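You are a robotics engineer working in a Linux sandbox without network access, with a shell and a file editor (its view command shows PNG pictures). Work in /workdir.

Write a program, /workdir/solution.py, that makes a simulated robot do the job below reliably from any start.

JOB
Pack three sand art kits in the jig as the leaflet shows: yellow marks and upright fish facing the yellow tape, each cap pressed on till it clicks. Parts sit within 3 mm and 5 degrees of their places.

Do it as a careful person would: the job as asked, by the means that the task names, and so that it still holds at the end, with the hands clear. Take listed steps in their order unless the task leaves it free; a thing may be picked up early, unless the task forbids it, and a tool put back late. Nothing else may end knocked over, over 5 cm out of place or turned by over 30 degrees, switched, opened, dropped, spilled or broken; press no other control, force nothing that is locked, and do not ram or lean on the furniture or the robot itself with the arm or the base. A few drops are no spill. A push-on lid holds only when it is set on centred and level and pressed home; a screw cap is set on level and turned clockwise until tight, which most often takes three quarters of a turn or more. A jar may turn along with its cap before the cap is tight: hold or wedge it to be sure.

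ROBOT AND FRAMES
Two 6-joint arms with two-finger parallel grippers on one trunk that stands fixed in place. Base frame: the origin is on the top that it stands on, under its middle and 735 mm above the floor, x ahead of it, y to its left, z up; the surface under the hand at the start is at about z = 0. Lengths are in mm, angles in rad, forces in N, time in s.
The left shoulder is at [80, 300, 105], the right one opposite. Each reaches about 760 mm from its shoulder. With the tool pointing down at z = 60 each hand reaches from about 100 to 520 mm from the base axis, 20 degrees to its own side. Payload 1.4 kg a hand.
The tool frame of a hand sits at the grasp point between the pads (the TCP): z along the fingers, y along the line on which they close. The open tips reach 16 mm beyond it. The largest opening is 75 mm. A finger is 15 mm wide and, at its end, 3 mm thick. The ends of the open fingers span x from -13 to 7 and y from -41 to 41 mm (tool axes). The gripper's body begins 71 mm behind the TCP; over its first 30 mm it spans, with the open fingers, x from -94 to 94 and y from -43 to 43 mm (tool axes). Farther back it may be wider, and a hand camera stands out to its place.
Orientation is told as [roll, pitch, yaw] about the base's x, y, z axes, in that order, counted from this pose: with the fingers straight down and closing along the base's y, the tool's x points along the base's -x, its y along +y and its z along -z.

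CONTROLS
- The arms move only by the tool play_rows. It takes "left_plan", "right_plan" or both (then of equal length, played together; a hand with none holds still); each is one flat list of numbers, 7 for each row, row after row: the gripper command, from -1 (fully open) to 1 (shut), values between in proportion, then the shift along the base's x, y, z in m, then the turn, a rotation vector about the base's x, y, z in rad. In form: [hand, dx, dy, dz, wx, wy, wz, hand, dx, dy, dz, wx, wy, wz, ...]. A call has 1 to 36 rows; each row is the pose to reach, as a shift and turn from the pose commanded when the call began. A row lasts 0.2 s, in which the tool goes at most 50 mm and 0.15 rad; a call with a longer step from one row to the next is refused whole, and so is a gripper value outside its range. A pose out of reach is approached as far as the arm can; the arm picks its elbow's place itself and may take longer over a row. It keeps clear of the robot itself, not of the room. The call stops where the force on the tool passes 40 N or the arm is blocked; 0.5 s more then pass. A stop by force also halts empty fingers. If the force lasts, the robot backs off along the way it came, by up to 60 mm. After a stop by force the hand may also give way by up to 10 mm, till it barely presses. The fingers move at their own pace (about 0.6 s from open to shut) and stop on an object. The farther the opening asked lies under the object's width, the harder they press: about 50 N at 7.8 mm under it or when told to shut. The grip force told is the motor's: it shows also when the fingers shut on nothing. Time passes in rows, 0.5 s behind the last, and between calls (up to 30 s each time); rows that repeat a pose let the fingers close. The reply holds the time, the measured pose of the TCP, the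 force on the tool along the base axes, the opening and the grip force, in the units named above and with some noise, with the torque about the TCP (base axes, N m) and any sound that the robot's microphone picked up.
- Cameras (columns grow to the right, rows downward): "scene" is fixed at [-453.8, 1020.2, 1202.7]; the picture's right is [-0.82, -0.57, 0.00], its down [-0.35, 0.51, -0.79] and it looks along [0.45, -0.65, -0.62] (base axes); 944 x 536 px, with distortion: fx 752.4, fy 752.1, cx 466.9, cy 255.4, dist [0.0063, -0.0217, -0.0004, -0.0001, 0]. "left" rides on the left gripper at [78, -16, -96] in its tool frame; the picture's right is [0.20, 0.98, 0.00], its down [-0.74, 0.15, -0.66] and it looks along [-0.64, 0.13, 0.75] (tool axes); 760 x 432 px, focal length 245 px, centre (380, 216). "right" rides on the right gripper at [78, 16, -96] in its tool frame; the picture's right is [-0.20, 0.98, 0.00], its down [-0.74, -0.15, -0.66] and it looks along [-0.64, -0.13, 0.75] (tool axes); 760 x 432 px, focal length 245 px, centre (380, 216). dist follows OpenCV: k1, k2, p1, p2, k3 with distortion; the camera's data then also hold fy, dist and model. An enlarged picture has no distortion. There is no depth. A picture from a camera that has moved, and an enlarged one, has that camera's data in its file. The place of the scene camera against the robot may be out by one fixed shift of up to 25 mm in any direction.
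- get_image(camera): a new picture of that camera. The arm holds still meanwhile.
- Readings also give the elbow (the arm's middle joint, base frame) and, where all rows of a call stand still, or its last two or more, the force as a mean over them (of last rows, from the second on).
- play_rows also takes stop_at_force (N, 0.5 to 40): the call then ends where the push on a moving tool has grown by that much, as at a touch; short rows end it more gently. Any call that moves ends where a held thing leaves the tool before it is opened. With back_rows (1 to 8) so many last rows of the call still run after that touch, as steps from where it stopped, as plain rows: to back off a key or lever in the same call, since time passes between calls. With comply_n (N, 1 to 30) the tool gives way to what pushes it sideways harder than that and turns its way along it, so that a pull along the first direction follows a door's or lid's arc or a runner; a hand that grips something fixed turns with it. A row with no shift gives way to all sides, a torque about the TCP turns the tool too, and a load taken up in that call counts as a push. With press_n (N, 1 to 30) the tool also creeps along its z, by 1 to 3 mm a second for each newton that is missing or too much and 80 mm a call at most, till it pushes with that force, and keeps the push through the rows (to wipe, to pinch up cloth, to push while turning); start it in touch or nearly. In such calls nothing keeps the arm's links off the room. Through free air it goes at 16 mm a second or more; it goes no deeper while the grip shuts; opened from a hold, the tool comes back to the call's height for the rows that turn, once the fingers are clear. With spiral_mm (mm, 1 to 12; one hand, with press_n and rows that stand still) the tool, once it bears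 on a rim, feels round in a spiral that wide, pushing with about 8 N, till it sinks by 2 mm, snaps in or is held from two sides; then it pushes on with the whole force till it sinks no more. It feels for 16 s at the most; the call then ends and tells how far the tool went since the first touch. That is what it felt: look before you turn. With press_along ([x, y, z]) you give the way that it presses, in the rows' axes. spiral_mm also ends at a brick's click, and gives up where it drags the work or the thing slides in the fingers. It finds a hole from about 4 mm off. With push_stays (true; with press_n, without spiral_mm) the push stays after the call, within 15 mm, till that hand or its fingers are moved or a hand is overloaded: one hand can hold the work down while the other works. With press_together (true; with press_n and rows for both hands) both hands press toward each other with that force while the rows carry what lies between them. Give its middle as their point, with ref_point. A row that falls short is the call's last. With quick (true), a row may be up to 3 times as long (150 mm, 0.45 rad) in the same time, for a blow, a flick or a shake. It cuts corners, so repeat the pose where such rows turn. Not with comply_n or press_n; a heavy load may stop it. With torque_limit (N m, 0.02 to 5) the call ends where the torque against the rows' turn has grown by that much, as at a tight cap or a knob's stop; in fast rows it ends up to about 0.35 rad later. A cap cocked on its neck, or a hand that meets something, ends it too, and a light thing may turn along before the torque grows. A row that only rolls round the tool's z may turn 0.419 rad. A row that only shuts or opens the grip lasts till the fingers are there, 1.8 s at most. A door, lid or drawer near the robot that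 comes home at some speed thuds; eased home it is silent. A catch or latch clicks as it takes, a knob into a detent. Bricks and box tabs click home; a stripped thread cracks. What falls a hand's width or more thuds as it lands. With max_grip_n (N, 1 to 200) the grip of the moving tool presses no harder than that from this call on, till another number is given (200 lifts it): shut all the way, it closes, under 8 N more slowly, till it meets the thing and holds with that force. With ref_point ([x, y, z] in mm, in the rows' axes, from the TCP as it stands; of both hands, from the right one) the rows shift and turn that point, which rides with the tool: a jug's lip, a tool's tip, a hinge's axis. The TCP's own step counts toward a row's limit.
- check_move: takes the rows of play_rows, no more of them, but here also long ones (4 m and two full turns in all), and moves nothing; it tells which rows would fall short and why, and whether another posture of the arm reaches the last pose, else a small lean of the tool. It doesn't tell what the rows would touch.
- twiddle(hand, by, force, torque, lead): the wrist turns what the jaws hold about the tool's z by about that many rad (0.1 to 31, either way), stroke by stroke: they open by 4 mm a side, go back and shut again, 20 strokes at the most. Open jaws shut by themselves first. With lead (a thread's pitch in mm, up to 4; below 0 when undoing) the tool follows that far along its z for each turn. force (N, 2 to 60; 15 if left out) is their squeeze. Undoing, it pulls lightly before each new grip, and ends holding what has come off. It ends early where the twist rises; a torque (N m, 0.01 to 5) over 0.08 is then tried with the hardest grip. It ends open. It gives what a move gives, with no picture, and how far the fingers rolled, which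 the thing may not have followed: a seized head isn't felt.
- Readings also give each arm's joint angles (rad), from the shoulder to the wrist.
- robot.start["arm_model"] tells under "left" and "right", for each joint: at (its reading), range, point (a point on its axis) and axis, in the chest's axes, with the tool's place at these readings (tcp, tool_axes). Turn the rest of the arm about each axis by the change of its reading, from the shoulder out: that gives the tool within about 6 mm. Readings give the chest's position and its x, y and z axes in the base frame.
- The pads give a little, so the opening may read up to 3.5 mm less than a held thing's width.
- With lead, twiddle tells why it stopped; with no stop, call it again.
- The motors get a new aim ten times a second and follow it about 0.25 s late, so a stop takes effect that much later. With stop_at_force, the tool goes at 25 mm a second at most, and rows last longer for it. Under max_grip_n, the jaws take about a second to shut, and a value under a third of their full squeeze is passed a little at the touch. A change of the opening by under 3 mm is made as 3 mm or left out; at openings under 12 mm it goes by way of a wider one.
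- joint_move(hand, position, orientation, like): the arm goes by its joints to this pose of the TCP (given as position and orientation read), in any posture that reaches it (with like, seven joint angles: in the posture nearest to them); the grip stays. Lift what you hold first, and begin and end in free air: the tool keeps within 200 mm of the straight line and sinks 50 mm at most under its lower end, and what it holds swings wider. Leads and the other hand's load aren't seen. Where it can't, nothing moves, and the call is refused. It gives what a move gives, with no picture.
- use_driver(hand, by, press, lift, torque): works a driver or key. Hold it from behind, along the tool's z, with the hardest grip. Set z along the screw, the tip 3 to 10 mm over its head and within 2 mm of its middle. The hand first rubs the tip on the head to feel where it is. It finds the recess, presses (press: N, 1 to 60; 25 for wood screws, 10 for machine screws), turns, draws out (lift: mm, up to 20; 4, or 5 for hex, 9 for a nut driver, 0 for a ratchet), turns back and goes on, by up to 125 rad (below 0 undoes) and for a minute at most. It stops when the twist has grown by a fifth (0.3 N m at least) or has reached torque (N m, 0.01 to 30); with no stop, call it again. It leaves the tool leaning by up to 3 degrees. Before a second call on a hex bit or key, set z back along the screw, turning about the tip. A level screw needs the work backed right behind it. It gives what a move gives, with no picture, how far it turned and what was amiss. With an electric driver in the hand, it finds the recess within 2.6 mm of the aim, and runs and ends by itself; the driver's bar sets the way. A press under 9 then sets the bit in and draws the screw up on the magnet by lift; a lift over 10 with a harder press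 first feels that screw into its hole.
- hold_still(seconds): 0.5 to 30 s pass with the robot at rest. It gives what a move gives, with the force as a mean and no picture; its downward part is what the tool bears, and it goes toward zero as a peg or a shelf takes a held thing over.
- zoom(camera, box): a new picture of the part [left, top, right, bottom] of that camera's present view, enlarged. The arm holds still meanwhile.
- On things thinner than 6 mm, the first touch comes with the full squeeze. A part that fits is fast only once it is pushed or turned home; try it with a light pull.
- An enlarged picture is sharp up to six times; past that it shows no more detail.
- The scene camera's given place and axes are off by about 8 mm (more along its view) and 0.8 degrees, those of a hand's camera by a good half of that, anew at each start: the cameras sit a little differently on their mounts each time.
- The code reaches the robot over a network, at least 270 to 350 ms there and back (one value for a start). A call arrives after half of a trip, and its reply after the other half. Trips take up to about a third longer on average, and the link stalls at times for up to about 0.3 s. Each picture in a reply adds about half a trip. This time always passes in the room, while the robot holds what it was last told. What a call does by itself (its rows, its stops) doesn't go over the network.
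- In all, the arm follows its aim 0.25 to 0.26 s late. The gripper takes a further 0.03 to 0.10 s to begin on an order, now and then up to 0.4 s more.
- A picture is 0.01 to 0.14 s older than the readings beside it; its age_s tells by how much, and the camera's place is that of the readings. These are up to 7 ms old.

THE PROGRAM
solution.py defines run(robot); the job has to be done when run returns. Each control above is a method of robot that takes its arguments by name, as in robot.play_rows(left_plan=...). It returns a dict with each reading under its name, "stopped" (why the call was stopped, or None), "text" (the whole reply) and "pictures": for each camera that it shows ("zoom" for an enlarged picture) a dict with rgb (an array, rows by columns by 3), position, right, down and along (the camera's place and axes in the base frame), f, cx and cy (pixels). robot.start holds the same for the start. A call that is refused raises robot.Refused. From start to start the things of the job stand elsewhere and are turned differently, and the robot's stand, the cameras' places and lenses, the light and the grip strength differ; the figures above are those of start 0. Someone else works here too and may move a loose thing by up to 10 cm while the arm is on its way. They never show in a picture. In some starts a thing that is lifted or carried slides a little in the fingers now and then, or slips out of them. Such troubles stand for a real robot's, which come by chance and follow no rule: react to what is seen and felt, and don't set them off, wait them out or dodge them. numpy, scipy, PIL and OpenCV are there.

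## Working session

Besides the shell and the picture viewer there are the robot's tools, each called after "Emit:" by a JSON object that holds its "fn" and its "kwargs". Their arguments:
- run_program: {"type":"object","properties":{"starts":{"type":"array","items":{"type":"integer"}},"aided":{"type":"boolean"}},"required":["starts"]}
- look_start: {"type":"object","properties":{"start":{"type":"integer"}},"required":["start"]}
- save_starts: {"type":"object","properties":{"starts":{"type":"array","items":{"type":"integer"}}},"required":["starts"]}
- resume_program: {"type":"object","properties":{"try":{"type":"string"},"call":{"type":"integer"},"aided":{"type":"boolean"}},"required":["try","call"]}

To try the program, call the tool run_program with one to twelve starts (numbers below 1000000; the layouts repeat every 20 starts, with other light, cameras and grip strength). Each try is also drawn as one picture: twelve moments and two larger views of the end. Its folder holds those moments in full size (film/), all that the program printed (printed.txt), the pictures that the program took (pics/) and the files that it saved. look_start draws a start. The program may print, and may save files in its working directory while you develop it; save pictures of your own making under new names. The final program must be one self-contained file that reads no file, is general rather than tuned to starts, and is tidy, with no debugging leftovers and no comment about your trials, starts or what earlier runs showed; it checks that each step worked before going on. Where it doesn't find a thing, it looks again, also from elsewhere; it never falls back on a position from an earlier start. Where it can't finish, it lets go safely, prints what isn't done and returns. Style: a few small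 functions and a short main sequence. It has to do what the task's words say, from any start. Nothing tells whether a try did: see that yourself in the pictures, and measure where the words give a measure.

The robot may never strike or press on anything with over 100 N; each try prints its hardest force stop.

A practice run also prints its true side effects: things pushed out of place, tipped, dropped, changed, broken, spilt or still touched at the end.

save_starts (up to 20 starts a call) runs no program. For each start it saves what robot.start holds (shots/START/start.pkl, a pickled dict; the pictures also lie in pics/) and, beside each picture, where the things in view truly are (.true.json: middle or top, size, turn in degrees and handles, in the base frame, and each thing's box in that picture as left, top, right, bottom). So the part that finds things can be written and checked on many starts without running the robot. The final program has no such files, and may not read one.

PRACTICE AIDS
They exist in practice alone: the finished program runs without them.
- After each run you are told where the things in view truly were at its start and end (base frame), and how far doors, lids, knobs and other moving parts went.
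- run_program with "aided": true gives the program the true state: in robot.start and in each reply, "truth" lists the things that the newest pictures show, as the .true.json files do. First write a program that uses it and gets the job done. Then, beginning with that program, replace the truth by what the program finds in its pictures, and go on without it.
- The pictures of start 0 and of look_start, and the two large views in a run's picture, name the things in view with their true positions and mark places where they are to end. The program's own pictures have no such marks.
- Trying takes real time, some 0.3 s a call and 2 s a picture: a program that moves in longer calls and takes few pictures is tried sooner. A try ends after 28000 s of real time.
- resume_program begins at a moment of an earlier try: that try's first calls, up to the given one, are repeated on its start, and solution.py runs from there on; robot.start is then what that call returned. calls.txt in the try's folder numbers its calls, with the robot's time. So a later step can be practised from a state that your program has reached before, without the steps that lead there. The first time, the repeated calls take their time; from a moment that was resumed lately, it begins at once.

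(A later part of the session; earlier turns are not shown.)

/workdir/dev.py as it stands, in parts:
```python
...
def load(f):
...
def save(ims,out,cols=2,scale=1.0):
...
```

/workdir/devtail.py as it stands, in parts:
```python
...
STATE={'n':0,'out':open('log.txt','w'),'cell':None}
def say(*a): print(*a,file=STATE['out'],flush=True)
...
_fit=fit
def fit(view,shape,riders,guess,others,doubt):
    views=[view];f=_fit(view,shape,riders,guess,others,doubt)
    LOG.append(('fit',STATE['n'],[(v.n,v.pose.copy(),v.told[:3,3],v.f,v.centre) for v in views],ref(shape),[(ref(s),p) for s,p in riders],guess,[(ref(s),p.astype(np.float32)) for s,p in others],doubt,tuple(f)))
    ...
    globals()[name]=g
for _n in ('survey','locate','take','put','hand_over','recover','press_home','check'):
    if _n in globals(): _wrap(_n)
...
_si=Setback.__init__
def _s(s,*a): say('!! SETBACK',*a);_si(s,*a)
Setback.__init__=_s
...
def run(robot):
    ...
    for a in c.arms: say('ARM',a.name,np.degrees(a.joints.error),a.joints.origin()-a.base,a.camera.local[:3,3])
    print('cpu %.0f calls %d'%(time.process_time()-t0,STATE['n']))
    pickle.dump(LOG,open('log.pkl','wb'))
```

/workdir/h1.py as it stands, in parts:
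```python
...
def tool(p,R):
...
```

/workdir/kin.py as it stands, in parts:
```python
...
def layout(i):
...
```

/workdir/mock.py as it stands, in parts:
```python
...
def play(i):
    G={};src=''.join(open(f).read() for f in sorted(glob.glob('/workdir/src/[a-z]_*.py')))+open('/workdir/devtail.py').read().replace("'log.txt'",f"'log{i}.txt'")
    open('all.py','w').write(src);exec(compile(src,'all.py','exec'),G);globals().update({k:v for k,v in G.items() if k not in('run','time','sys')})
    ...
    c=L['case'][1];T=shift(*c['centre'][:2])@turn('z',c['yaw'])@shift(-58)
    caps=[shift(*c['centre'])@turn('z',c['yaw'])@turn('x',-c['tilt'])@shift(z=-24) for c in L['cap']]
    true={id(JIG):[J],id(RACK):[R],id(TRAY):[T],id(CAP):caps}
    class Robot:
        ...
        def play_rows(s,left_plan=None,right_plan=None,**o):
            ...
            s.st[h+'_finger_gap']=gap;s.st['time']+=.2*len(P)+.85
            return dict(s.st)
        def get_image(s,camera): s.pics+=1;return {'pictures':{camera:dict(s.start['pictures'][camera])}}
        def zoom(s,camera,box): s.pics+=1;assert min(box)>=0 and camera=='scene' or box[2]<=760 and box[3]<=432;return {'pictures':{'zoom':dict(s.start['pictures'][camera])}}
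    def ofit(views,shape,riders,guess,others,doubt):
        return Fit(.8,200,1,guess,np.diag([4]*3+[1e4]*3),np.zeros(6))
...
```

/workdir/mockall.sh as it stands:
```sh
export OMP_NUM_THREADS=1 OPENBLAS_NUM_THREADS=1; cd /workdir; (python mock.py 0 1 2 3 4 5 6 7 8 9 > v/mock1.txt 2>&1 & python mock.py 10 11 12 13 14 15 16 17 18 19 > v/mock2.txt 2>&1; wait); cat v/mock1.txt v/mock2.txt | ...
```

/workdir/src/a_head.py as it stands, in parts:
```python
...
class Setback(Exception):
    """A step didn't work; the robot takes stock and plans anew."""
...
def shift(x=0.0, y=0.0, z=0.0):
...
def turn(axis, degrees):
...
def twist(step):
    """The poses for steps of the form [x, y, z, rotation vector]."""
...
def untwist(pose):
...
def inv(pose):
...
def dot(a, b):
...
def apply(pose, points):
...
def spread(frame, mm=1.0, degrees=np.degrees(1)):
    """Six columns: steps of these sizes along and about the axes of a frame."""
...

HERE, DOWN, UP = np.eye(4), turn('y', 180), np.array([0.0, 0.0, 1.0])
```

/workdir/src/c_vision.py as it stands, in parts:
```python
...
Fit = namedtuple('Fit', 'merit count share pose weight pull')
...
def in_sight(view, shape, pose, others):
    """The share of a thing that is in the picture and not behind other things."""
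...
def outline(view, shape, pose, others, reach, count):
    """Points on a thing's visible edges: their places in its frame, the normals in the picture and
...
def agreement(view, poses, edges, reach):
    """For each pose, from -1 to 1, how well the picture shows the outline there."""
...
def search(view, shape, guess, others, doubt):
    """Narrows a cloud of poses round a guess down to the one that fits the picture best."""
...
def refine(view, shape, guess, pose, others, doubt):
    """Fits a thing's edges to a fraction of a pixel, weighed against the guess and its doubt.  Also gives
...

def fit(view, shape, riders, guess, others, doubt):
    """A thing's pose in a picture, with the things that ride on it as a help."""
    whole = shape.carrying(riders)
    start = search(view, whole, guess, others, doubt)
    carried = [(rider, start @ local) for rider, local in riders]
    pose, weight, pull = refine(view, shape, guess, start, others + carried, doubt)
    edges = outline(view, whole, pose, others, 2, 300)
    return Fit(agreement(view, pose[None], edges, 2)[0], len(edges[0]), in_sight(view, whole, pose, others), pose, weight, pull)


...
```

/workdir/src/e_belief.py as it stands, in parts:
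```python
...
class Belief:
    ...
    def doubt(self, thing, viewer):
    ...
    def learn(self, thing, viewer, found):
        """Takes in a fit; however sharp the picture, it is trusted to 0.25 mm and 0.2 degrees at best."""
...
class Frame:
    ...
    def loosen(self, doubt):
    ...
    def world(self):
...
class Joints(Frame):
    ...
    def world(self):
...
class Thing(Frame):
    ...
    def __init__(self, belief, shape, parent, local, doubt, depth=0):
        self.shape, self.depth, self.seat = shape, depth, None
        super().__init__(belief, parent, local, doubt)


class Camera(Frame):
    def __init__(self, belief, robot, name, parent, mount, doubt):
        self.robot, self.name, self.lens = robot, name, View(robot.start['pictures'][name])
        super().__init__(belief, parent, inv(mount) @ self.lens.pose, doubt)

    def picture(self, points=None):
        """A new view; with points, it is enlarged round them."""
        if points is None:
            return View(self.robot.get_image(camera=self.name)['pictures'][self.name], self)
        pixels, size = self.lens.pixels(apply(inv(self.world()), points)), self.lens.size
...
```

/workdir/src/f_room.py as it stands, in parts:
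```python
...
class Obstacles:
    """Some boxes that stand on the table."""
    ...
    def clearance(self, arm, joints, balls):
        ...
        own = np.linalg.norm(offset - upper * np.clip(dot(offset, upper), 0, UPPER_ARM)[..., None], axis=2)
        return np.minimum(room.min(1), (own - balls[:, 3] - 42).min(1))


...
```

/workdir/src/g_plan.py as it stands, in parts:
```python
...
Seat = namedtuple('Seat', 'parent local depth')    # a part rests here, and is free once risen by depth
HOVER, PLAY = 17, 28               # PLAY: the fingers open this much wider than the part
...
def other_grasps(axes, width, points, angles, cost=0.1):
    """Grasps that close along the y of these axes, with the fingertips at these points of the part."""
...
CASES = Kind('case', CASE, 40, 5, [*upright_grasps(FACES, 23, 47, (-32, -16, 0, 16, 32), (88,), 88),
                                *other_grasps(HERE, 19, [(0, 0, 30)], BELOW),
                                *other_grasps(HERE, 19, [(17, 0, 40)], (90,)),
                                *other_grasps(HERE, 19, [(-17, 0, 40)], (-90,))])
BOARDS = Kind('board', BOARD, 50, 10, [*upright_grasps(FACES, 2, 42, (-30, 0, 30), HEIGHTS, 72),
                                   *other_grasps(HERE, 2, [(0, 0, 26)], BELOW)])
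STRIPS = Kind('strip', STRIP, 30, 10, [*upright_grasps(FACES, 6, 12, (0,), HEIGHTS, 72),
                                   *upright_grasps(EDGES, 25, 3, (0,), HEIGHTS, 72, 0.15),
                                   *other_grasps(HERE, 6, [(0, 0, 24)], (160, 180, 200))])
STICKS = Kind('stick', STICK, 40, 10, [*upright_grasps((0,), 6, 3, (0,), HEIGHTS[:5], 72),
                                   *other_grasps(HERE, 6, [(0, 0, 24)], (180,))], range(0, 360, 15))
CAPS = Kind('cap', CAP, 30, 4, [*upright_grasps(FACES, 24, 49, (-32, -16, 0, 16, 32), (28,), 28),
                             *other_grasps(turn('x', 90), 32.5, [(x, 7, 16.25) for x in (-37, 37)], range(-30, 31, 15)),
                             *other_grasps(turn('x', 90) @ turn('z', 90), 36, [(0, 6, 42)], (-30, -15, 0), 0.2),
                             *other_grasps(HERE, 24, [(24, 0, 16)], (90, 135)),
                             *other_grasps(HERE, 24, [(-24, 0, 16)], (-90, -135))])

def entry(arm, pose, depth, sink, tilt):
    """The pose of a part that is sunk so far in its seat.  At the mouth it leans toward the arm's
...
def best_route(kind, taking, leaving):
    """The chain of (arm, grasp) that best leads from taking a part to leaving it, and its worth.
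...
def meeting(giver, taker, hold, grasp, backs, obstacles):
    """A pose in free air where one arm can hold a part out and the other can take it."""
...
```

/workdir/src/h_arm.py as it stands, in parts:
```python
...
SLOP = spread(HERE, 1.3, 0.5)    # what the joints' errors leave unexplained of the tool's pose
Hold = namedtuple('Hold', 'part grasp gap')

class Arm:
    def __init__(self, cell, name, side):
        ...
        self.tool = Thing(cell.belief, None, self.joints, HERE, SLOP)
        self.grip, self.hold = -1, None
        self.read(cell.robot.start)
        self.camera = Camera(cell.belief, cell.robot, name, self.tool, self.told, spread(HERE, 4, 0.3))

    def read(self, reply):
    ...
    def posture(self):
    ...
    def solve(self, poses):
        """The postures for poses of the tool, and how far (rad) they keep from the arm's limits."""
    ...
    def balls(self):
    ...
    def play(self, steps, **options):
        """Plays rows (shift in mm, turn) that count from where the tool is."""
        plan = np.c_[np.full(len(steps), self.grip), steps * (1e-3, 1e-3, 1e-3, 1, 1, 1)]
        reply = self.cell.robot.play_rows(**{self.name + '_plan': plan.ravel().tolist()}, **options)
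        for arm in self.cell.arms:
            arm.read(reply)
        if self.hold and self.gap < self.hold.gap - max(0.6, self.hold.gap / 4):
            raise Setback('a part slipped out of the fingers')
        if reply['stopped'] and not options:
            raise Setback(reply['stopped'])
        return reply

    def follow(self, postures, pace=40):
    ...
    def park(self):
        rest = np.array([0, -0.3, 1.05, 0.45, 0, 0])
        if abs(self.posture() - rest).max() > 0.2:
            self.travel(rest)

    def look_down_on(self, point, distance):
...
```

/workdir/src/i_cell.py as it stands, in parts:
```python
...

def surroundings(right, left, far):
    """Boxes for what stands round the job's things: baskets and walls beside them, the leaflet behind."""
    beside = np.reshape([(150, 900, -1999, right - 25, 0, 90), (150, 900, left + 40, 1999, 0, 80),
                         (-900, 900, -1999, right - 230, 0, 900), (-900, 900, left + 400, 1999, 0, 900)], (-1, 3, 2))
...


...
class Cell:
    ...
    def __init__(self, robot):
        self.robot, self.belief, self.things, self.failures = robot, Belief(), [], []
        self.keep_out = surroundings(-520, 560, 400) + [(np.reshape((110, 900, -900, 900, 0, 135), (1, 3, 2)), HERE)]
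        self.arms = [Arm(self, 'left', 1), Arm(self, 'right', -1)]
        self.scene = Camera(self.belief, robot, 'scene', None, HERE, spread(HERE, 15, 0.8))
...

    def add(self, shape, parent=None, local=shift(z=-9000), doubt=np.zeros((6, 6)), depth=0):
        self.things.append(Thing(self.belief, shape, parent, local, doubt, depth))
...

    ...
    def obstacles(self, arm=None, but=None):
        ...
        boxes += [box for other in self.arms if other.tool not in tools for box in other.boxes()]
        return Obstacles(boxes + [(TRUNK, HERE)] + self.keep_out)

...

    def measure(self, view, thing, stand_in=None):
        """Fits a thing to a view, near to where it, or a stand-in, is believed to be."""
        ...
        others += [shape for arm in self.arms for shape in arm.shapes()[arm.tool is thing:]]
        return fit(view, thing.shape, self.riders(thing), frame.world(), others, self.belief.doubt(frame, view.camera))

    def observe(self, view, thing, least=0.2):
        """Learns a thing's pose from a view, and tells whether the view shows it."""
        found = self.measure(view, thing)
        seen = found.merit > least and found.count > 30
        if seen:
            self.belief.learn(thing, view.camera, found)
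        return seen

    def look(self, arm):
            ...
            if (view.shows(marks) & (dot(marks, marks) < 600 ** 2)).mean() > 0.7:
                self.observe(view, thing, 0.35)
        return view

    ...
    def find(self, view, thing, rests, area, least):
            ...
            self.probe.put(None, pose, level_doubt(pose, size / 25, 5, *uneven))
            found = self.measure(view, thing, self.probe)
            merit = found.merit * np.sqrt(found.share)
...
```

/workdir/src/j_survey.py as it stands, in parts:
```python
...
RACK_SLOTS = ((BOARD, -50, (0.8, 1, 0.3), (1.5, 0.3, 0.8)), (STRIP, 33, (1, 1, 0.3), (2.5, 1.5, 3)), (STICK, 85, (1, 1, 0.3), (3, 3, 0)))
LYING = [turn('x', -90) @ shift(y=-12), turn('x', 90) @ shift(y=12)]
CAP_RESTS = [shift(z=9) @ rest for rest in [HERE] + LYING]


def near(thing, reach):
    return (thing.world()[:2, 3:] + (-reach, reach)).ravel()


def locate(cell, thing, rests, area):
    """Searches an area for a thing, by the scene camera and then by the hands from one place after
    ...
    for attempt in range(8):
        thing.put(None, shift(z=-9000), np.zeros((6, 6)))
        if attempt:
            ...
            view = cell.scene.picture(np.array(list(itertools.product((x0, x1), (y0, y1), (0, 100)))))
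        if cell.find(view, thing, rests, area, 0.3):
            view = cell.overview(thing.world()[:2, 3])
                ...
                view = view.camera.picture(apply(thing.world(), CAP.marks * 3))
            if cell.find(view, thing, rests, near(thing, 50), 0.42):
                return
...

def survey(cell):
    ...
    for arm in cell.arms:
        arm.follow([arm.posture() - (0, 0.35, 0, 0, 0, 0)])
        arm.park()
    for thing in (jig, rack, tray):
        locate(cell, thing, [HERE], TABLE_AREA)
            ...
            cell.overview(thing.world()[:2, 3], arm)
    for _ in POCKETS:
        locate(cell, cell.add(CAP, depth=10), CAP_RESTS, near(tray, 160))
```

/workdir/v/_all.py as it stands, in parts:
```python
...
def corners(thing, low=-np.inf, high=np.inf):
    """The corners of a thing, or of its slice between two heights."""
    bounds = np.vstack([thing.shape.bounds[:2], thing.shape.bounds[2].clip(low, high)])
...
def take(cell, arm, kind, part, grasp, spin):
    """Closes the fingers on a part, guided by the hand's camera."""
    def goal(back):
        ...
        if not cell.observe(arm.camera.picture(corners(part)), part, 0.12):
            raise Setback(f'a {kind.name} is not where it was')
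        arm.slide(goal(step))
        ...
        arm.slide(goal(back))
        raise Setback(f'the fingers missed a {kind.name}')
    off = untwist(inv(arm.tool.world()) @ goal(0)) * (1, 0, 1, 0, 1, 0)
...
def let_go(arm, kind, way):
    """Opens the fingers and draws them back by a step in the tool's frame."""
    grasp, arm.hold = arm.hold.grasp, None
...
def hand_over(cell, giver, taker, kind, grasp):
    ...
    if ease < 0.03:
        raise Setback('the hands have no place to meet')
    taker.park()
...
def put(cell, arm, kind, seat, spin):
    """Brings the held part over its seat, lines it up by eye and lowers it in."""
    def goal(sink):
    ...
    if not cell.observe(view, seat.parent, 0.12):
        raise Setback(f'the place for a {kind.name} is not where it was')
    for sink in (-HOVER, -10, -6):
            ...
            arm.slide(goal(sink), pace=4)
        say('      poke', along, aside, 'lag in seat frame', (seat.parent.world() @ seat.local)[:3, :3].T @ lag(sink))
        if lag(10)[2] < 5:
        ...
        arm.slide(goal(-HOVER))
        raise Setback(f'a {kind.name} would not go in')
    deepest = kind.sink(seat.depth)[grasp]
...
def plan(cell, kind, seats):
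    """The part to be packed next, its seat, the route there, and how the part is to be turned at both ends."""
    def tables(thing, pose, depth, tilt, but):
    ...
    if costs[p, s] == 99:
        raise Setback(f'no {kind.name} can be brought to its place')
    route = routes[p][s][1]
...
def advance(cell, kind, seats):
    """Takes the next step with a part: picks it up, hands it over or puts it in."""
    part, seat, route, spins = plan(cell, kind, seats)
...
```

```bash
cd /workdir && python - <<'E'
import re
def sub(f,a,b,n=1):
    s=open('src/'+f).read();assert s.count(a)>=1,(f,a);open('src/'+f,'w').write(s.replace(a,b) if n==0 else s.replace(a,b,n))
# vision: best of up to three searches
sub('c_vision.py','''    whole = shape.carrying(riders)
    start = search(view, whole, guess, others, doubt)
    carried = [(rider, start @ local) for rider, local in riders]
    pose, weight, pull = refine(view, shape, guess, start, others + carried, doubt)
    edges = outline(view, whole, pose, others, 2, 300)
    return Fit(agreement(view, pose[None], edges, 2)[0], len(edges[0]), in_sight(view, whole, pose, others), pose, weight, pull)
''','''    whole, fits = shape.carrying(riders), []
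    while len(fits) < tries and not any(found.merit > 0.7 for found in fits):
        start = search(view, whole, guess, others, doubt)
        carried = [(rider, start @ local) for rider, local in riders]
        pose, weight, pull = refine(view, shape, guess, start, others + carried, doubt)
        edges = outline(view, whole, pose, others, 2, 300)
        merit = agreement(view, pose[None], edges, 2)[0] * (len(edges[0]) > 30)
        fits.append(Fit(merit, len(edges[0]), in_sight(view, whole, pose, others), pose, weight, pull))
    return max(fits, key=lambda found: found.merit)
''')
sub('c_vision.py','def fit(view, shape, riders, guess, others, doubt):','def fit(view, shape, riders, guess, others, doubt, tries):')
sub('f_room.py','''        return np.minimum(room.min(1), (own - balls[:, 3] - 42).min(1))''','''        ahead = dot(places[:, 4] - places[:, 0], places[:, 1] - places[:, 0]) / 20
        return np.min([room.min(1), (own - balls[:, 3] - 42).min(1), ahead - 30], 0)''')
sub('g_plan.py','''*other_grasps(HERE, 24, [(-24, 0, 16)], (-90, -135))])''','''*other_grasps(HERE, 24, [(-24, 0, 16)], (-90, -135))], (0, 180))''')
sub('h_arm.py','''        self.grip, self.hold = -1, None
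''','''        self.grip, self.hold, self.lead, self.heard = -1, None, np.zeros(3), []
''')
sub('h_arm.py','''        """Plays rows (shift in mm, turn) that count from where the tool is."""
''','''        """Plays rows (shift in mm, turn), and keeps count of how far the command leads the tool."""
''')
sub('h_arm.py','''        for arm in self.cell.arms:
            arm.read(reply)
        if self.hold and self.gap < self.hold.gap - max(0.6, self.hold.gap / 4):
            raise Setback('a part slipped out of the fingers')
        if reply['stopped'] and not options:
            raise Setback(reply['stopped'])
        return reply
''','''        self.lead = self.lead + steps[-1, :3] + self.told[:3, 3] - reply[self.name + '_position']
        self.heard.append(str(reply.get('heard')))
        for arm in self.cell.arms:
            arm.read(reply)
        if self.hold and self.gap < self.hold.gap - max(0.6, self.hold.gap / 4):
            self.hold.part.lose()
            self.hold = None
            raise Setback('a part slipped out of the fingers')
        if reply['stopped'] and not options:
            raise Setback(reply['stopped'])

    def push(self, way, rows):
        self.play(np.linspace(0, np.r_[way, 0, 0, 0], rows + 1)[1:])
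''')
sub('h_arm.py','''        rest = np.array([0, -0.3, 1.05, 0.45, 0, 0])
        if abs(self.posture() - rest).max() > 0.2:
            self.travel(rest)
''','''        if abs(self.posture() - REST).max() > 0.2:
            self.travel(REST)
''')
sub('h_arm.py','''Hold = namedtuple''','''REST = np.array([0, -0.3, 1.05, 0.45, 0, 0])
Hold = namedtuple''')
sub('e_belief.py','''        super().__init__(belief, parent, local, doubt)


class Camera''','''        super().__init__(belief, parent, local, doubt)

    def lose(self):
        """Forgets all but where the thing was last."""
        self.last = self.last if self.lost() else self.world()
        self.put(None, NOWHERE, np.zeros((6, 6)))

    def lost(self):
        return self.world()[2, 3] < NOWHERE[2, 3] / 2


class Camera''')
sub('e_belief.py','''self.shape, self.depth, self.seat = shape, depth, None''','''self.shape, self.depth, self.seat, self.last = shape, depth, None, None''')
sub('a_head.py',"HERE, DOWN, UP = np.eye(4), turn('y', 180), np.array([0.0, 0.0, 1.0])","HERE, NOWHERE, DOWN, UP = np.eye(4), shift(z=-9000), turn('y', 180), np.array([0.0, 0.0, 1.0])")
sub('i_cell.py','''        self.keep_out = surroundings(-520, 560, 400) + [(np.reshape((110, 900, -900, 900, 0, 135), (1, 3, 2)), HERE)]
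''','''        self.keep_out = surroundings(-520, 560, 400) + surroundings(-200, 300, 400)
''')
sub('i_cell.py','local=shift(z=-9000)','local=NOWHERE')
sub('i_cell.py','''        return Obstacles(boxes + [(TRUNK, HERE)] + self.keep_out)''','''        unsure = any(thing.lost() for thing in self.things) and arm and arm.told[2, 3] > 170
        return Obstacles(boxes + [(TRUNK, HERE)] + self.keep_out + [(LOW_AIR, HERE)] * bool(unsure))''')
sub('i_cell.py','''

def surroundings''','''LOW_AIR = np.reshape((110, 900, -900, 900, 0, 135), (1, 3, 2))


def surroundings''')
sub('i_cell.py','def measure(self, view, thing, stand_in=None):','def measure(self, view, thing, stand_in=None, tries=3):')
sub('i_cell.py','self.belief.doubt(frame, view.camera))','self.belief.doubt(frame, view.camera), tries)')
sub('i_cell.py','found = self.measure(view, thing, self.probe)','found = self.measure(view, thing, self.probe, 1)')
sub('i_cell.py','least=0.2','least=0.3')
sub('i_cell.py','''        seen = found.merit > least and found.count > 30
        if seen:
            self.belief.learn(thing, view.camera, found)
        return seen
''','''        if found.merit > least:
            self.belief.learn(thing, view.camera, found)
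        return found.merit > least

    def track(self, view, thing, doubt):
        """Observes a thing that has probably stayed in place, but may have shifted within this doubt."""
        steady = self.measure(view, thing)
        if steady.merit < 0.7:
            self.probe.put(thing.parent, thing.local, doubt)
            shifted = self.measure(view, thing, self.probe)
            if shifted.merit > max(steady.merit + 0.12, 0.4):
                thing.loosen(doubt)
                steady = shifted
        if steady.merit > 0.25:
            self.belief.learn(thing, view.camera, steady)
        return steady.merit > 0.25
''')
sub('i_cell.py','self.observe(view, thing, 0.35)','self.observe(view, thing, 0.45)')
sub('j_survey.py','''LYING = [turn('x', -90) @ shift(y=-12), turn('x', 90) @ shift(y=12)]
CAP_RESTS = [shift(z=9) @ rest for rest in [HERE] + LYING]
''','''CAP_RESTS = [shift(z=9), shift(z=21) @ turn('x', 90)]
''')
sub('j_survey.py','''    return (thing.world()[:2, 3:] + (-reach, reach)).ravel()''','''    return ((thing.last if thing.lost() else thing.world())[:2, 3:] + (-reach, reach)).ravel()''')
sub('j_survey.py',"thing.put(None, shift(z=-9000), np.zeros((6, 6)))","thing.lose()")
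sub('j_survey.py',"area, 0.3)","area, 0.33)")
sub('j_survey.py',"near(thing, 50), 0.42)","near(thing, 50), 0.47)")
sub('j_survey.py','''        arm.follow([arm.posture() - (0, 0.35, 0, 0, 0, 0)])
        arm.park()
''','''        arm.follow(np.linspace(arm.posture() - (0, 0.35, 0, 0, 0, 0), REST, 20))
''')
sub('j_survey.py','''    for _ in POCKETS:
        locate(cell, cell.add(CAP, depth=10), CAP_RESTS, near(tray, 160))
''','''    for _ in POCKETS:
        locate(cell, cell.add(CAP, depth=10), CAP_RESTS, near(tray, 160))


def take_stock(cell, kind):
    """Looks anew for whatever may have been moved or dropped."""
    for arm in cell.arms:
        arm.park()
    loose = [part for part in cell.all(kind.shape) if not part.parent]
    for thing in cell.all(JIG, RACK, TRAY) + loose:
        rests, area = CAP_RESTS if thing in loose else [HERE], near(thing, 130)
        if thing.lost() or not confirm(cell, thing, rests, area):
            locate(cell, thing, rests, area)
''')
sub('j_survey.py','''        if cell.find(view, thing, rests, area, 0.33):
            view = cell.overview(thing.world()[:2, 3])
            if thing.shape is CAP:
                view = view.camera.picture(apply(thing.world(), CAP.marks * 3))
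            if cell.find(view, thing, rests, near(thing, 50), 0.47):
                return
    raise''','''        if cell.find(view, thing, rests, area, 0.33) and confirm(cell, thing, rests, near(thing, 50)):
            return
    thing.lose()
    raise''')
sub('j_survey.py','''def locate(''','''def confirm(cell, thing, rests, area):
    """Looks from close by where a thing is believed to be, and tells whether it is in this area."""
    view = cell.overview(thing.world()[:2, 3])
    if thing.depth:
        view = view.camera.picture(apply(thing.world(), thing.shape.marks * 3))
    return cell.find(view, thing, rests, area, 0.47)


def locate(''')
E
cat > src/k_act.py <<'E'


# ---------------------------------------------------------------- handling parts

POKES = ((0, 0), (2.5, 0), (-2.5, 0), (0, 1.2), (0, -1.2), (5, 0), (-5, 0), (7.5, 0), (-7.5, 0))


def corners(thing, low=-np.inf, high=np.inf):
    """The corners of a thing, or of its slice between two heights."""
    bounds = np.vstack([thing.shape.bounds[:2], thing.shape.bounds[2].clip(low, high)])
    return apply(thing.world(), np.array(list(itertools.product(*bounds))))


def slip(part):
    """How a held part may have slid and swung between the pads."""
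    return spread(inv(part.local), (5, 0.1, 7), (0.2, 7, 0.2))


def sight(cell, arm, part):
    """Takes a close look at a part, and tells whether it is there."""
    held = any(part.parent is other.tool for other in cell.arms)
    return cell.track(arm.camera.picture(corners(part)), part, slip(part) if held else spread(HERE, (4, 4, 1), (4, 4, 5)))


def take(cell, arm, kind, part, grasp, spin):
    """Closes the fingers on a part, guided by the hand's camera."""
    def goal(back):
        return part.world() @ spin @ kind.pose[grasp] @ shift(z=-back)

    width, back = kind.width[grasp], kind.standoff[grasp]
    arm.set_gap(width + PLAY)
    arm.reach(goal(back + 25), goal(back + 12), goal(back))
    view = cell.look(arm)
    if part.parent and not cell.observe(view, part.parent) and part.parent.shape in (RACK, TRAY):
        raise Setback(f'the holder of a {kind.name} is not where it was')
    for step in (back, 10):
        if not sight(cell, arm, part):
            raise Setback(f'a {kind.name} is not where it was')
        arm.slide(goal(step))
    cell.observe(arm.camera.picture(corners(part)), part)
    arm.slide(goal(4))
    arm.slide(goal(0))
    arm.set_gap(0, kind.force)
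    if not max(width - 4.5, 0.5) < arm.gap < width + 3:
        arm.set_gap(width + PLAY)
        arm.slide(goal(back))
        raise Setback(f'the fingers missed a {kind.name}')
    off = untwist(inv(arm.tool.world()) @ goal(0)) * (1, 0, 1, 0, 1, 0)
    part.put(arm.tool, twist(off) @ inv(kind.pose[grasp]), spread(kind.pose[grasp], (0.8, 0.3, 0.8), (0.6, 0.8, 0.6)))
    part.seat, arm.hold = None, Hold(part, grasp, arm.gap)


def let_go(arm, kind, way):
    """Opens the fingers and draws them back by a step in the tool's frame."""
    grasp, arm.hold = arm.hold.grasp, None
    arm.set_gap(kind.width[grasp] + PLAY)
    arm.slide(arm.tool.world() @ way)


def lifted(cell, arm, holder, point):
    """Whether a rack or tray has come up at this point of it, along with a part that is stuck there."""
    cell.probe.put(None, holder.world(), level_doubt(holder.world(), 4, 2, 8, 5))
    view = arm.camera.picture()
    if cell.measure(view, holder).merit > 0.6:
        return False
    found = cell.measure(view, holder, cell.probe)
    return found.merit < 0.25 or (found.pose @ inv(holder.world()) @ point)[2] > point[2] + 7


def pick_up(cell, arm, kind, part, grasp, spin):
    """Takes a part and draws it straight up; if it is stuck in its holder, it is put down again."""
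    holder, local, foot = part.parent, part.local, part.world()[:, 3]
    take(cell, arm, kind, part, grasp, spin)
    start = arm.tool.world()
    for rise in np.arange(4, part.depth + 3, 7):
        arm.slide(shift(z=rise) @ start, pace=4)
    arm.slide(shift(z=part.depth + HOVER) @ start, pace=8)
    if holder:
        holder.loosen(level_doubt(holder.world(), 1.5, 0.7))
        if lifted(cell, arm, holder, foot):
            arm.slide(start, pace=5)
            part.put(holder, local, spread(HERE, 1, 2))
            let_go(arm, kind, shift(z=-kind.standoff[grasp]))
            raise Setback(f'a {kind.name} was stuck in its holder')
    if arm.solve(shift(z=part.depth + HOVER + 15) @ start)[1] > 0.03:
        arm.slide(shift(z=part.depth + HOVER + 15) @ start)


def hand_over(cell, giver, taker, kind, grasp):
    part, held, _ = giver.hold
    pose, ease = meeting(giver, taker, inv(part.local), kind.pose[grasp], kind.standoff[[held, grasp]] + 25, cell.obstacles())
    if ease < 0.03:
        raise Setback('the hands have no place to meet')
    taker.park()
    giver.reach(pose @ inv(part.local))
    sight(cell, giver, part)
    take(cell, taker, kind, part, grasp, HERE)
    let_go(giver, kind, shift(z=-kind.standoff[held] - 20))


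def press_home(arm, heard):
    """Pushes down ever harder till a snap has been heard, and eases off again."""
    depth = 0
    while depth < 42 and not any('snap' in sound for sound in arm.heard[heard:]):
        arm.push(-UP * 7, 3)
        depth += 7
    return any('snap' in sound for sound in arm.heard[heard:])


def put(cell, arm, kind, seat, spin):
    """Brings the held part over its seat, lines it up by eye and lowers it in."""
    def goal(sink):
        return entry(arm, seat.parent.world() @ seat.local @ spin, seat.depth, sink, kind.tilt) @ inv(part.local)

    def lag(sink):
        return (part.world() - goal(sink) @ part.local)[:3, 3]

    def line_up(sink):
        arm.slide(goal(sink), pace=8)
        mouth = corners(part, high=40)
        view = arm.camera.picture(np.vstack([mouth, mouth - UP * 35]))
        seat.parent.loosen(level_doubt(seat.parent.world(), 0.2, 0.1))
        cell.observe(view, seat.parent)
        cell.track(view, part, slip(part))

    part, grasp, _ = arm.hold
    arm.reach(goal(-HOVER - 20), goal(-HOVER - 10), goal(-HOVER))
    view = cell.look(arm)
    if not cell.observe(view, seat.parent, 0.25):
        raise Setback(f'the place for a {kind.name} is not where it was')
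    cell.track(view, part, slip(part))
    for sink in (-HOVER, -10, -6):
        line_up(sink)
    sighted, across, heard, arm.lead = part.local, kind.pose[grasp][:3, 1], len(arm.heard), np.zeros(3)
    for along, aside in POKES:
        part.local = sighted @ shift(*along * np.cross(across, UP) + aside * across)
        for sink in (-4, 0, 10):
            arm.slide(goal(sink), pace=4)
        say('      poke', along, aside, 'lag in seat frame', (seat.parent.world() @ seat.local)[:3, :3].T @ lag(sink), 'lead', arm.lead)
        if lag(10)[2] < 5:
            break
        arm.push(-arm.lead + UP * 6, 3)
    else:
        part.local = sighted
        arm.slide(goal(-HOVER))
        raise Setback(f'a {kind.name} would not go in')
    deepest = kind.sink(seat.depth)[grasp]
    for sink in [sink for sink in (22, 45) if sink < deepest - 6] + [deepest]:
        arm.slide(goal(sink), pace=6)
        say('      lag', sink, lag(sink), 'lead', arm.lead)
    if kind is CAPS:
        snapped = press_home(arm, heard)
        say('      lag', lag(deepest), 'lead', arm.lead)
        arm.push(-arm.lead, 5)
        if not snapped:
            arm.slide(goal(-HOVER), pace=6)
            raise Setback('a cap did not click')
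    part.put(seat.parent, seat.local @ spin, spread(HERE, (0.6, 0.6, 0.4), (1, 0.4, 0.6)))
    part.seat, part.depth = seat, seat.depth
    let_go(arm, kind, shift(*arm.tool.world()[2, :3] * 10) if seat.depth > 50 else shift(z=-kind.standoff[grasp]))
    view = cell.look(arm)
    cell.track(view, part, spread(HERE, (1, 1, 15), (2, 2, 1)))


# ---------------------------------------------------------------- the job

def plan(cell, kind, seats):
    """The part to be packed next, its seat, the route there, and how the part is to be turned at both ends."""
    def tables(thing, pose, depth, tilt, but):
        obstacles = cell.obstacles(but=but)
        scores, spins = np.array([ease(arm, kind, pose, depth, obstacles, tilt) for arm in cell.arms]).transpose(1, 0, 2)
        for failed, index, grasp in cell.failures:
            scores[index, grasp] *= 0.5 if failed is thing else 1
        return scores, spins.astype(int)

    holders = [arm for arm in cell.arms if arm.hold]
    if holders:
        parts, taking = [holders[0].hold.part], np.zeros((1, 2, 2, len(kind.pose)), int)
        taking[0, 0, cell.arms.index(holders[0]), holders[0].hold.grasp] = 1
    else:
        parts = [part for part in cell.all(kind.shape) if not part.seat]
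        taking = [tables(part, part.world(), part.depth, 0, part) for part in parts]
    leaving = [tables(seat, seat.parent.world() @ seat.local, seat.depth, kind.tilt, None) for seat in seats]
    routes = [[best_route(kind, start[0], end[0]) for end in leaving] for start in taking]
    costs = np.minimum([[cost for cost, _ in row] for row in routes], 99)
    p, s = min(zip(*linear_sum_assignment(costs)), key=lambda pair: costs[pair])
    if costs[p, s] == 99:
        raise Setback(f'no {kind.name} can be brought to its place')
    route = routes[p][s][1]
    return parts[p], seats[s], route, kind.turns[[taking[p][1][route[0]], leaving[s][1][route[-1]]]]


def advance(cell, kind, seats):
    """Takes the next step with a part: picks it up, hands it over or puts it in."""
    part, seat, route, spins = plan(cell, kind, seats)
    (index, grasp), holds = route[0], any(arm.hold for arm in cell.arms)
    arm, other = cell.arms[index], cell.arms[1 - index]
    try:
        if holds and len(route) > 1:
            hand_over(cell, arm, other, kind, route[1][1])
        elif holds:
            other.park()
            put(cell, arm, kind, seat, spins[1])
        else:
            other.park()
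            pick_up(cell, arm, kind, part, grasp, spins[0])
    except Setback:
        cell.failures.append((seat if holds else part, *route[-1 if holds else 0]))
        raise


def pack(cell, kind, seats):
    setbacks, upset = 0, False
    while seats := [seat for seat in seats if not any(thing.seat is seat for thing in cell.things)]:
        try:
            if upset:
                take_stock(cell, kind)
            upset = False
            advance(cell, kind, seats)
        except Setback:
            setbacks, upset = setbacks + 1, True
            if setbacks > 3:
                raise


def run(robot):
    cell = Cell(robot)
    survey(cell)
    pack(cell, CASES, [Seat(cell.all(JIG)[0], shift(x, 0, 10.5), 29.5) for x in POCKETS])
    for kind, place, depth in ((BOARDS, (0, 5.6, 2), 106), (STRIPS, (-22, -2.73, 2), 106), (STICKS, (28.05, -2.71, 2), 106),
                               (CAPS, (0, 0, 93.6), 14.4)):
        pack(cell, kind, [Seat(case, shift(*place), depth) for case in cell.all(CASE)])
    for arm in cell.arms:
        arm.park()
E
python - <<'E'
s=open('/workdir/devtail.py').read()
s=s.replace("def fit(view,shape,riders,guess,others,doubt):\n    views=[view];f=_fit(view,shape,riders,guess,others,doubt)","def fit(view,shape,riders,guess,others,doubt,tries):\n    views=[view];f=_fit(view,shape,riders,guess,others,doubt,tries)")
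s=s.replace("'recover','press_home','check'","'take_stock','lifted'")
s=s.replace("print('cpu %.0f calls %d'%(time.process_time()-t0,STATE['n']))","print('cpu %.0f calls %d'%(time.process_time()-t0,STATE['n']),STATE.get('sb',''))")
s=s.replace("def _s(s,*a): say('!! SETBACK',*a);","def _s(s,*a): STATE.setdefault('sb',[]).append(f\"#{STATE['n']} {str(a[0])[:70]}\");say('!! SETBACK',*a);")
open('/workdir/devtail.py','w').write(s)
s=open('/workdir/mock.py').read()
s=s.replace("def ofit(views,shape,riders,guess,others,doubt)","def ofit(views,shape,riders,guess,others,doubt,tries)")
s=s.replace("            return dict(s.st)\n","            return dict(s.st,heard='snap' if sys._getframe(4).f_code.co_name=='press_home' else None)\n")
s=s.replace("caps=[shift(*c['centre'])@turn('z',c['yaw'])@turn('x',-c['tilt'])","caps=[shift(*c['centre'])@turn('z',c['yaw'])@turn('x',c['tilt'])")
open('/workdir/mock.py','w').write(s)
E
./build.sh && bash mockall.sh
```

```text
1406 solution.py
0: cpu 13 calls 651 t=792 pics 200 handovers 6 setbacks [] done 15
1: cpu 14 calls 664 t=846 pics 205 handovers 7 setbacks [] done 15
2: cpu 12 calls 564 t=657 pics 175 handovers 1 setbacks [] done 15
3: cpu 18 calls 578 t=705 pics 180 handovers 2 setbacks [] done 15
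4: cpu 12 calls 570 t=642 pics 180 handovers 2 setbacks [] done 15
5: cpu 13 calls 631 t=772 pics 195 handovers 5 setbacks [] done 15
6: cpu 12 calls 653 t=774 pics 205 handovers 7 setbacks [] done 15
7: cpu 14 calls 618 t=719 pics 195 handovers 5 setbacks [] done 15
8: Setback: no cap can be brought to its place t=642 pics 178 handovers 1 setbacks ['no cap can be brought to its place', 'no cap can be brought to its place', 'no cap can be brought to its place', 'n
9: cpu 15 calls 662 ['#592 the hands have no place to meet', '#601 the hands have no place to meet'] t=847 pics 206 handovers 8 setbacks ['the hands have no place to meet', 'the hands have no place to
10: cpu 12 calls 537 t=584 pics 170 handovers 0 setbacks [] done 15
11: cpu 12 calls 586 t=687 pics 185 handovers 3 setbacks [] done 15
12: cpu 13 calls 604 t=718 pics 190 handovers 4 setbacks [] done 15
13: cpu 13 calls 624 t=756 pics 195 handovers 5 setbacks [] done 15
14: cpu 12 calls 677 t=838 pics 210 handovers 8 setbacks [] done 15
15: cpu 12 calls 668 t=788 pics 210 handovers 8 setbacks [] done 15
16: cpu 14 calls 594 t=721 pics 185 handovers 3 setbacks [] done 15
17: cpu 13 calls 560 t=638 pics 175 handovers 1 setbacks [] done 15
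18: cpu 13 calls 608 t=724 pics 190 handovers 4 setbacks [] done 15
19: cpu 14 calls 610 t=743 pics 190 handovers 4 setbacks [] done 15
```

```bash
cd /workdir && python - <<'E'
from kin import layout
import numpy as np
for i in range(20):
    L=layout(i);c=L['case'][1]
    print(i,'case',np.round(c['centre'][:2]),round(c['yaw']),'jig',np.round(L['jig'][0]['centre'][:2]),round(L['jig'][0]['yaw']),[(tuple(np.round(c['centre']).astype(int).tolist()),round(c['yaw']),round(c['tilt'])) for c in L['cap']])
E
grep -n ">>\|!!" v/mock/log8.txt | tail -22;  grep -n ">>\|!!" v/mock/log9.txt | tail -22
```

```text
0 case [295. 137.] -90 jig [ 253. -101.] 89 [((215, 255, 33), -90, 0), ((302, 293, 21), 113, 90), ((360, 296, 21), -93, 90)]
1 case [297. 394.] -91 jig [263. 152.] 61 [((218, 513, 33), -91, 0), ((325, 524, 21), 99, 90), ((402, 542, 21), -144, 90)]
2 case [347. 390.] -94 jig [288.  57.] -171 [((275, 513, 33), -94, 0), ((354, 559, 21), -171, 90), ((435, 503, 33), -94, 0)]
3 case [277. 135.] -91 jig [249. -85.] 144 [((220, 289, 21), 55, 90), ((279, 253, 33), -91, 0), ((373, 303, 21), -176, 90)]
4 case [295. 137.] -90 jig [263. -84.] -32 [((215, 255, 33), -90, 0), ((307, 295, 21), 118, 90), ((408, 254, 21), 38, 90)]
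5 case [295. 437.] -90 jig [275. 180.] -90 [((215, 555, 33), -90, 0), ((312, 591, 21), -105, 90), ((390, 562, 21), -52, 90)]
6 case [295. 137.] -90 jig [263. -85.] 168 [((219, 241, 21), 8, 90), ((249, 300, 21), 6, 90), ((372, 290, 21), 61, 90)]
7 case [298. 152.] -85 jig [261. -95.] -166 [((214, 250, 21), 176, 90), ((288, 269, 33), -85, 0), ((368, 277, 33), -85, 0)]
8 case [306. 147.] -87 jig [ 250. -106.] -59 [((219, 261, 33), -87, 0), ((261, 249, 21), -85, 90), ((334, 285, 21), 74, 90)]
9 case [245. 487.] -90 jig [207. 115.] 172 [((171, 647, 21), -131, 90), ((245, 605, 33), -90, 0), ((325, 605, 33), -90, 0)]
10 case [295. 137.] -90 jig [ 275. -120.] -90 [((215, 255, 33), -90, 0), ((295, 255, 33), -90, 0), ((375, 255, 33), -90, 0)]
11 case [295. 137.] -90 jig [252. -81.] 9 [((215, 255, 33), -90, 0), ((295, 255, 33), -90, 0), ((369, 303, 21), -13, 90)]
12 case [295. 137.] -90 jig [240.   1.] -173 [((215, 255, 33), -90, 0), ((295, 255, 33), -90, 0), ((390, 285, 21), -50, 90)]
13 case [300. 139.] -96 jig [238. -44.] 173 [((233, 265, 33), -96, 0), ((272, 251, 21), -100, 90), ((370, 270, 21), 96, 90)]
14 case [345. 387.] -90 jig [318. 174.] -150 [((265, 505, 33), -90, 0), ((332, 515, 21), 82, 90), ((444, 492, 21), 155, 90)]
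15 case [291. 132.] -92 jig [ 251. -104.] 35 [((219, 232, 21), 9, 90), ((294, 250, 33), -92, 0), ((403, 235, 21), -163, 90)]
16 case [304. 129.] -95 jig [245. -53.] 12 [((243, 286, 21), 78, 90), ((311, 283, 21), -92, 90), ((410, 270, 21), 88, 90)]
17 case [305. 140.] -88 jig [238. -22.] -10 [((220, 255, 33), -88, 0), ((300, 258, 33), -88, 0), ((418, 317, 21), 141, 97)]
18 case [295. 137.] -90 jig [ 238. -103.] 11 [((218, 295, 21), 105, 90), ((295, 255, 33), -90, 0), ((389, 262, 21), -89, 90)]
19 case [294. 145.] -91 jig [251. -25.] 172 [((216, 264, 33), -91, 0), ((312, 283, 21), -90, 90), ((376, 261, 33), -91, 0)]
371:>> lifted  right RACK[ 295. -425.    0.] 
374:>> put  right strip  
394:>> take  right stick STICK[ 215. -510.   12.] 32 
410:>> lifted  right RACK[ 295. -425.    0.] 
413:>> put  right stick  
433:>> take  right stick STICK[ 295. -510.   12.] 32 
449:>> lifted  right RACK[ 295. -425.    0.] 
452:>> put  right stick  
472:>> take  right stick STICK[ 375. -510.   12.] 45 
488:>> lifted  right RACK[ 295. -425.    0.] 
491:>> put  right stick  
512:>> take  left cap CAP[311. 292.  21.] 131 
528:>> hand_over  left right cap 43
531:>> take  right cap CAP[144. -24. 209.] 43 
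548:>> put  right cap  
570:!! SETBACK no cap can be brought to its place
571:>> take_stock  cap
587:!! SETBACK no cap can be brought to its place
588:>> take_stock  cap
605:!! SETBACK no cap can be brought to its place
606:>> take_stock  cap
622:!! SETBACK no cap can be brought to its place
520:>> take  left stick STICK[ 165. -160.   12.] 34 
536:>> lifted  left RACK[245. -75.   0.] 
539:>> put  left stick  
560:>> take  right stick STICK[ 325. -160.   12.] 34 
576:>> lifted  right RACK[245. -75.   0.] 
579:>> put  right stick  
600:>> take  left cap CAP[245. 605.   9.] 32 
616:>> put  left cap  
637:>> take  left cap CAP[325. 605.   9.] 45 
653:>> put  left cap  
674:>> take  left cap CAP[189. 631.  21.] 132 
690:>> hand_over  left right cap 156
691:!! SETBACK the hands have no place to meet
692:>> take_stock  cap
702:>> hand_over  left right cap 156
703:!! SETBACK the hands have no place to meet
704:>> take_stock  cap
714:>> hand_over  left right cap 156
717:>> take  right cap CAP[248.   1. 191.] 156 
732:>> hand_over  right left cap 111
737:>> take  left cap CAP[443.  29. 470.] 111 
752:>> put  left cap  
```

```bash
cd /workdir && cat dev.py | head -50; ls shots/8/pics; python - <<'E'
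from dev import *
from kin import layout
ims=[]
for i in (8,13,6,16,17,3):
    v=load(f'shots/{i}/pics/000_left.png') 
    ims.append(v.rgb.astype(np.uint8))
save(ims,'v/a.png',3,.85)
E
```

```text
import json, glob, pickle, time, os
from PIL import Image
_src=''.join(open(f).read() for f in sorted(glob.glob('/workdir/src/[a-z]_*.py')))
open('/workdir/v/_all.py','w').write(_src)
exec(compile(_src,'/workdir/v/_all.py','exec'))
np.set_printoptions(precision=2,suppress=True,linewidth=200)
def load(f):
    f=f.replace('.png','')
    p=json.load(open(f+'.json')); p['rgb']=np.array(Image.open(f+'.png').convert('RGB'))
    return View(p)
def draw(view,items,others=[],k=2,crop=None,reach=1):
    im=cv2.resize(view.rgb.astype(np.uint8),None,fx=k,fy=k,interpolation=cv2.INTER_CUBIC)
    for i,(shape,pose) in enumerate(items):
        m,n,c=outline(view,shape,pose,others+[x for j,x in enumerate(items) if j!=i],reach,3000)
        px=(view.pixels(apply(inv(view.pose)@pose,m))+0.5)*k-0.5
        col=[(0,255,255),(255,0,255),(0,255,0),(0,80,255)][i%4]
        for p in px: cv2.circle(im,tuple((p*16).astype(int)),10,col,-1,cv2.LINE_AA,4)
    if crop: im=im[crop[1]*k:crop[3]*k,crop[0]*k:crop[2]*k]
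    return im
def save(ims,out,cols=2,scale=1.0):
    import sheet
    sheet.sheet(ims if isinstance(ims,list) else [ims],out,cols if isinstance(ims,list) else 1,scale)
def camdoubt(view,pose,mm=8,deg=3):
    return spread(inv(pose)@view.pose,mm,deg)
def camerr(view,true,est):
    """true camera pose relative to the read one, in base axes"""
    C=true@inv(est)@view.pose
    return np.r_[C[:3,3]-view.pose[:3,3],np.degrees(Rotation.from_matrix(C[:3,:3]@view.pose[:3,:3].T).as_rotvec())]
def rectify(view,pose,x0,x1,y0,y1,k,grid=10):
    """picture of the plane z=0 of pose"""
    X,Y=np.meshgrid(np.arange(x0,x1,1/k),np.arange(y1,y0,-1/k))
    P=np.stack([X,Y,0*X],-1).reshape(-1,3)
    px=view.pixels(apply(inv(view.pose)@pose,P)).reshape(X.shape+(2,))
    im=cv2.remap(view.rgb,px.astype(np.float32),None,cv2.INTER_CUBIC).clip(0,255).astype(np.uint8)
    for x in np.arange(np.ceil(x0/grid)*grid,x1,grid):
        u=int(round((x-x0)*k));cv2.line(im,(u,0),(u,8),(0,0,255),1);cv2.putText(im,'%g'%x,(u-8,20),0,0.35,(0,0,255))
        for y in np.arange(np.ceil(y0/grid)*grid,y1,grid):
            v=int(round((y1-y)*k));cv2.circle(im,(u,v),1,(0,0,255),-1)
    for y in np.arange(np.ceil(y0/grid)*grid,y1,grid):
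        v=int(round((y1-y)*k));cv2.putText(im,'%g'%y,(2,v+4),0,0.35,(0,0,255))
    return im
def param_fit(make,par,free,shots,iters=4,sig=1.5,others=None,quiet=False):
    """make(par,view)->faces ; shots: list of [views,guess,doubt]"""
    par=dict(par);p0=dict(par);poses=[]
    for k,(vs,T,D) in enumerate(shots):
        P,s=fit(vs[:1],Shape(make(par,vs[0])),T,others(k) if others else [],D);poses.append(P)
    for it in range(iters):
        nf=len(free);N=nf+6*len(shots);data=[]
        for k,(vs,T,D) in enumerate(shots):
            for v in vs:
000_left.json
000_left.png
000_left.true.json
000_right.json
000_right.png
000_right.true.json
000_scene.json
000_scene.png
000_scene.true.json
```

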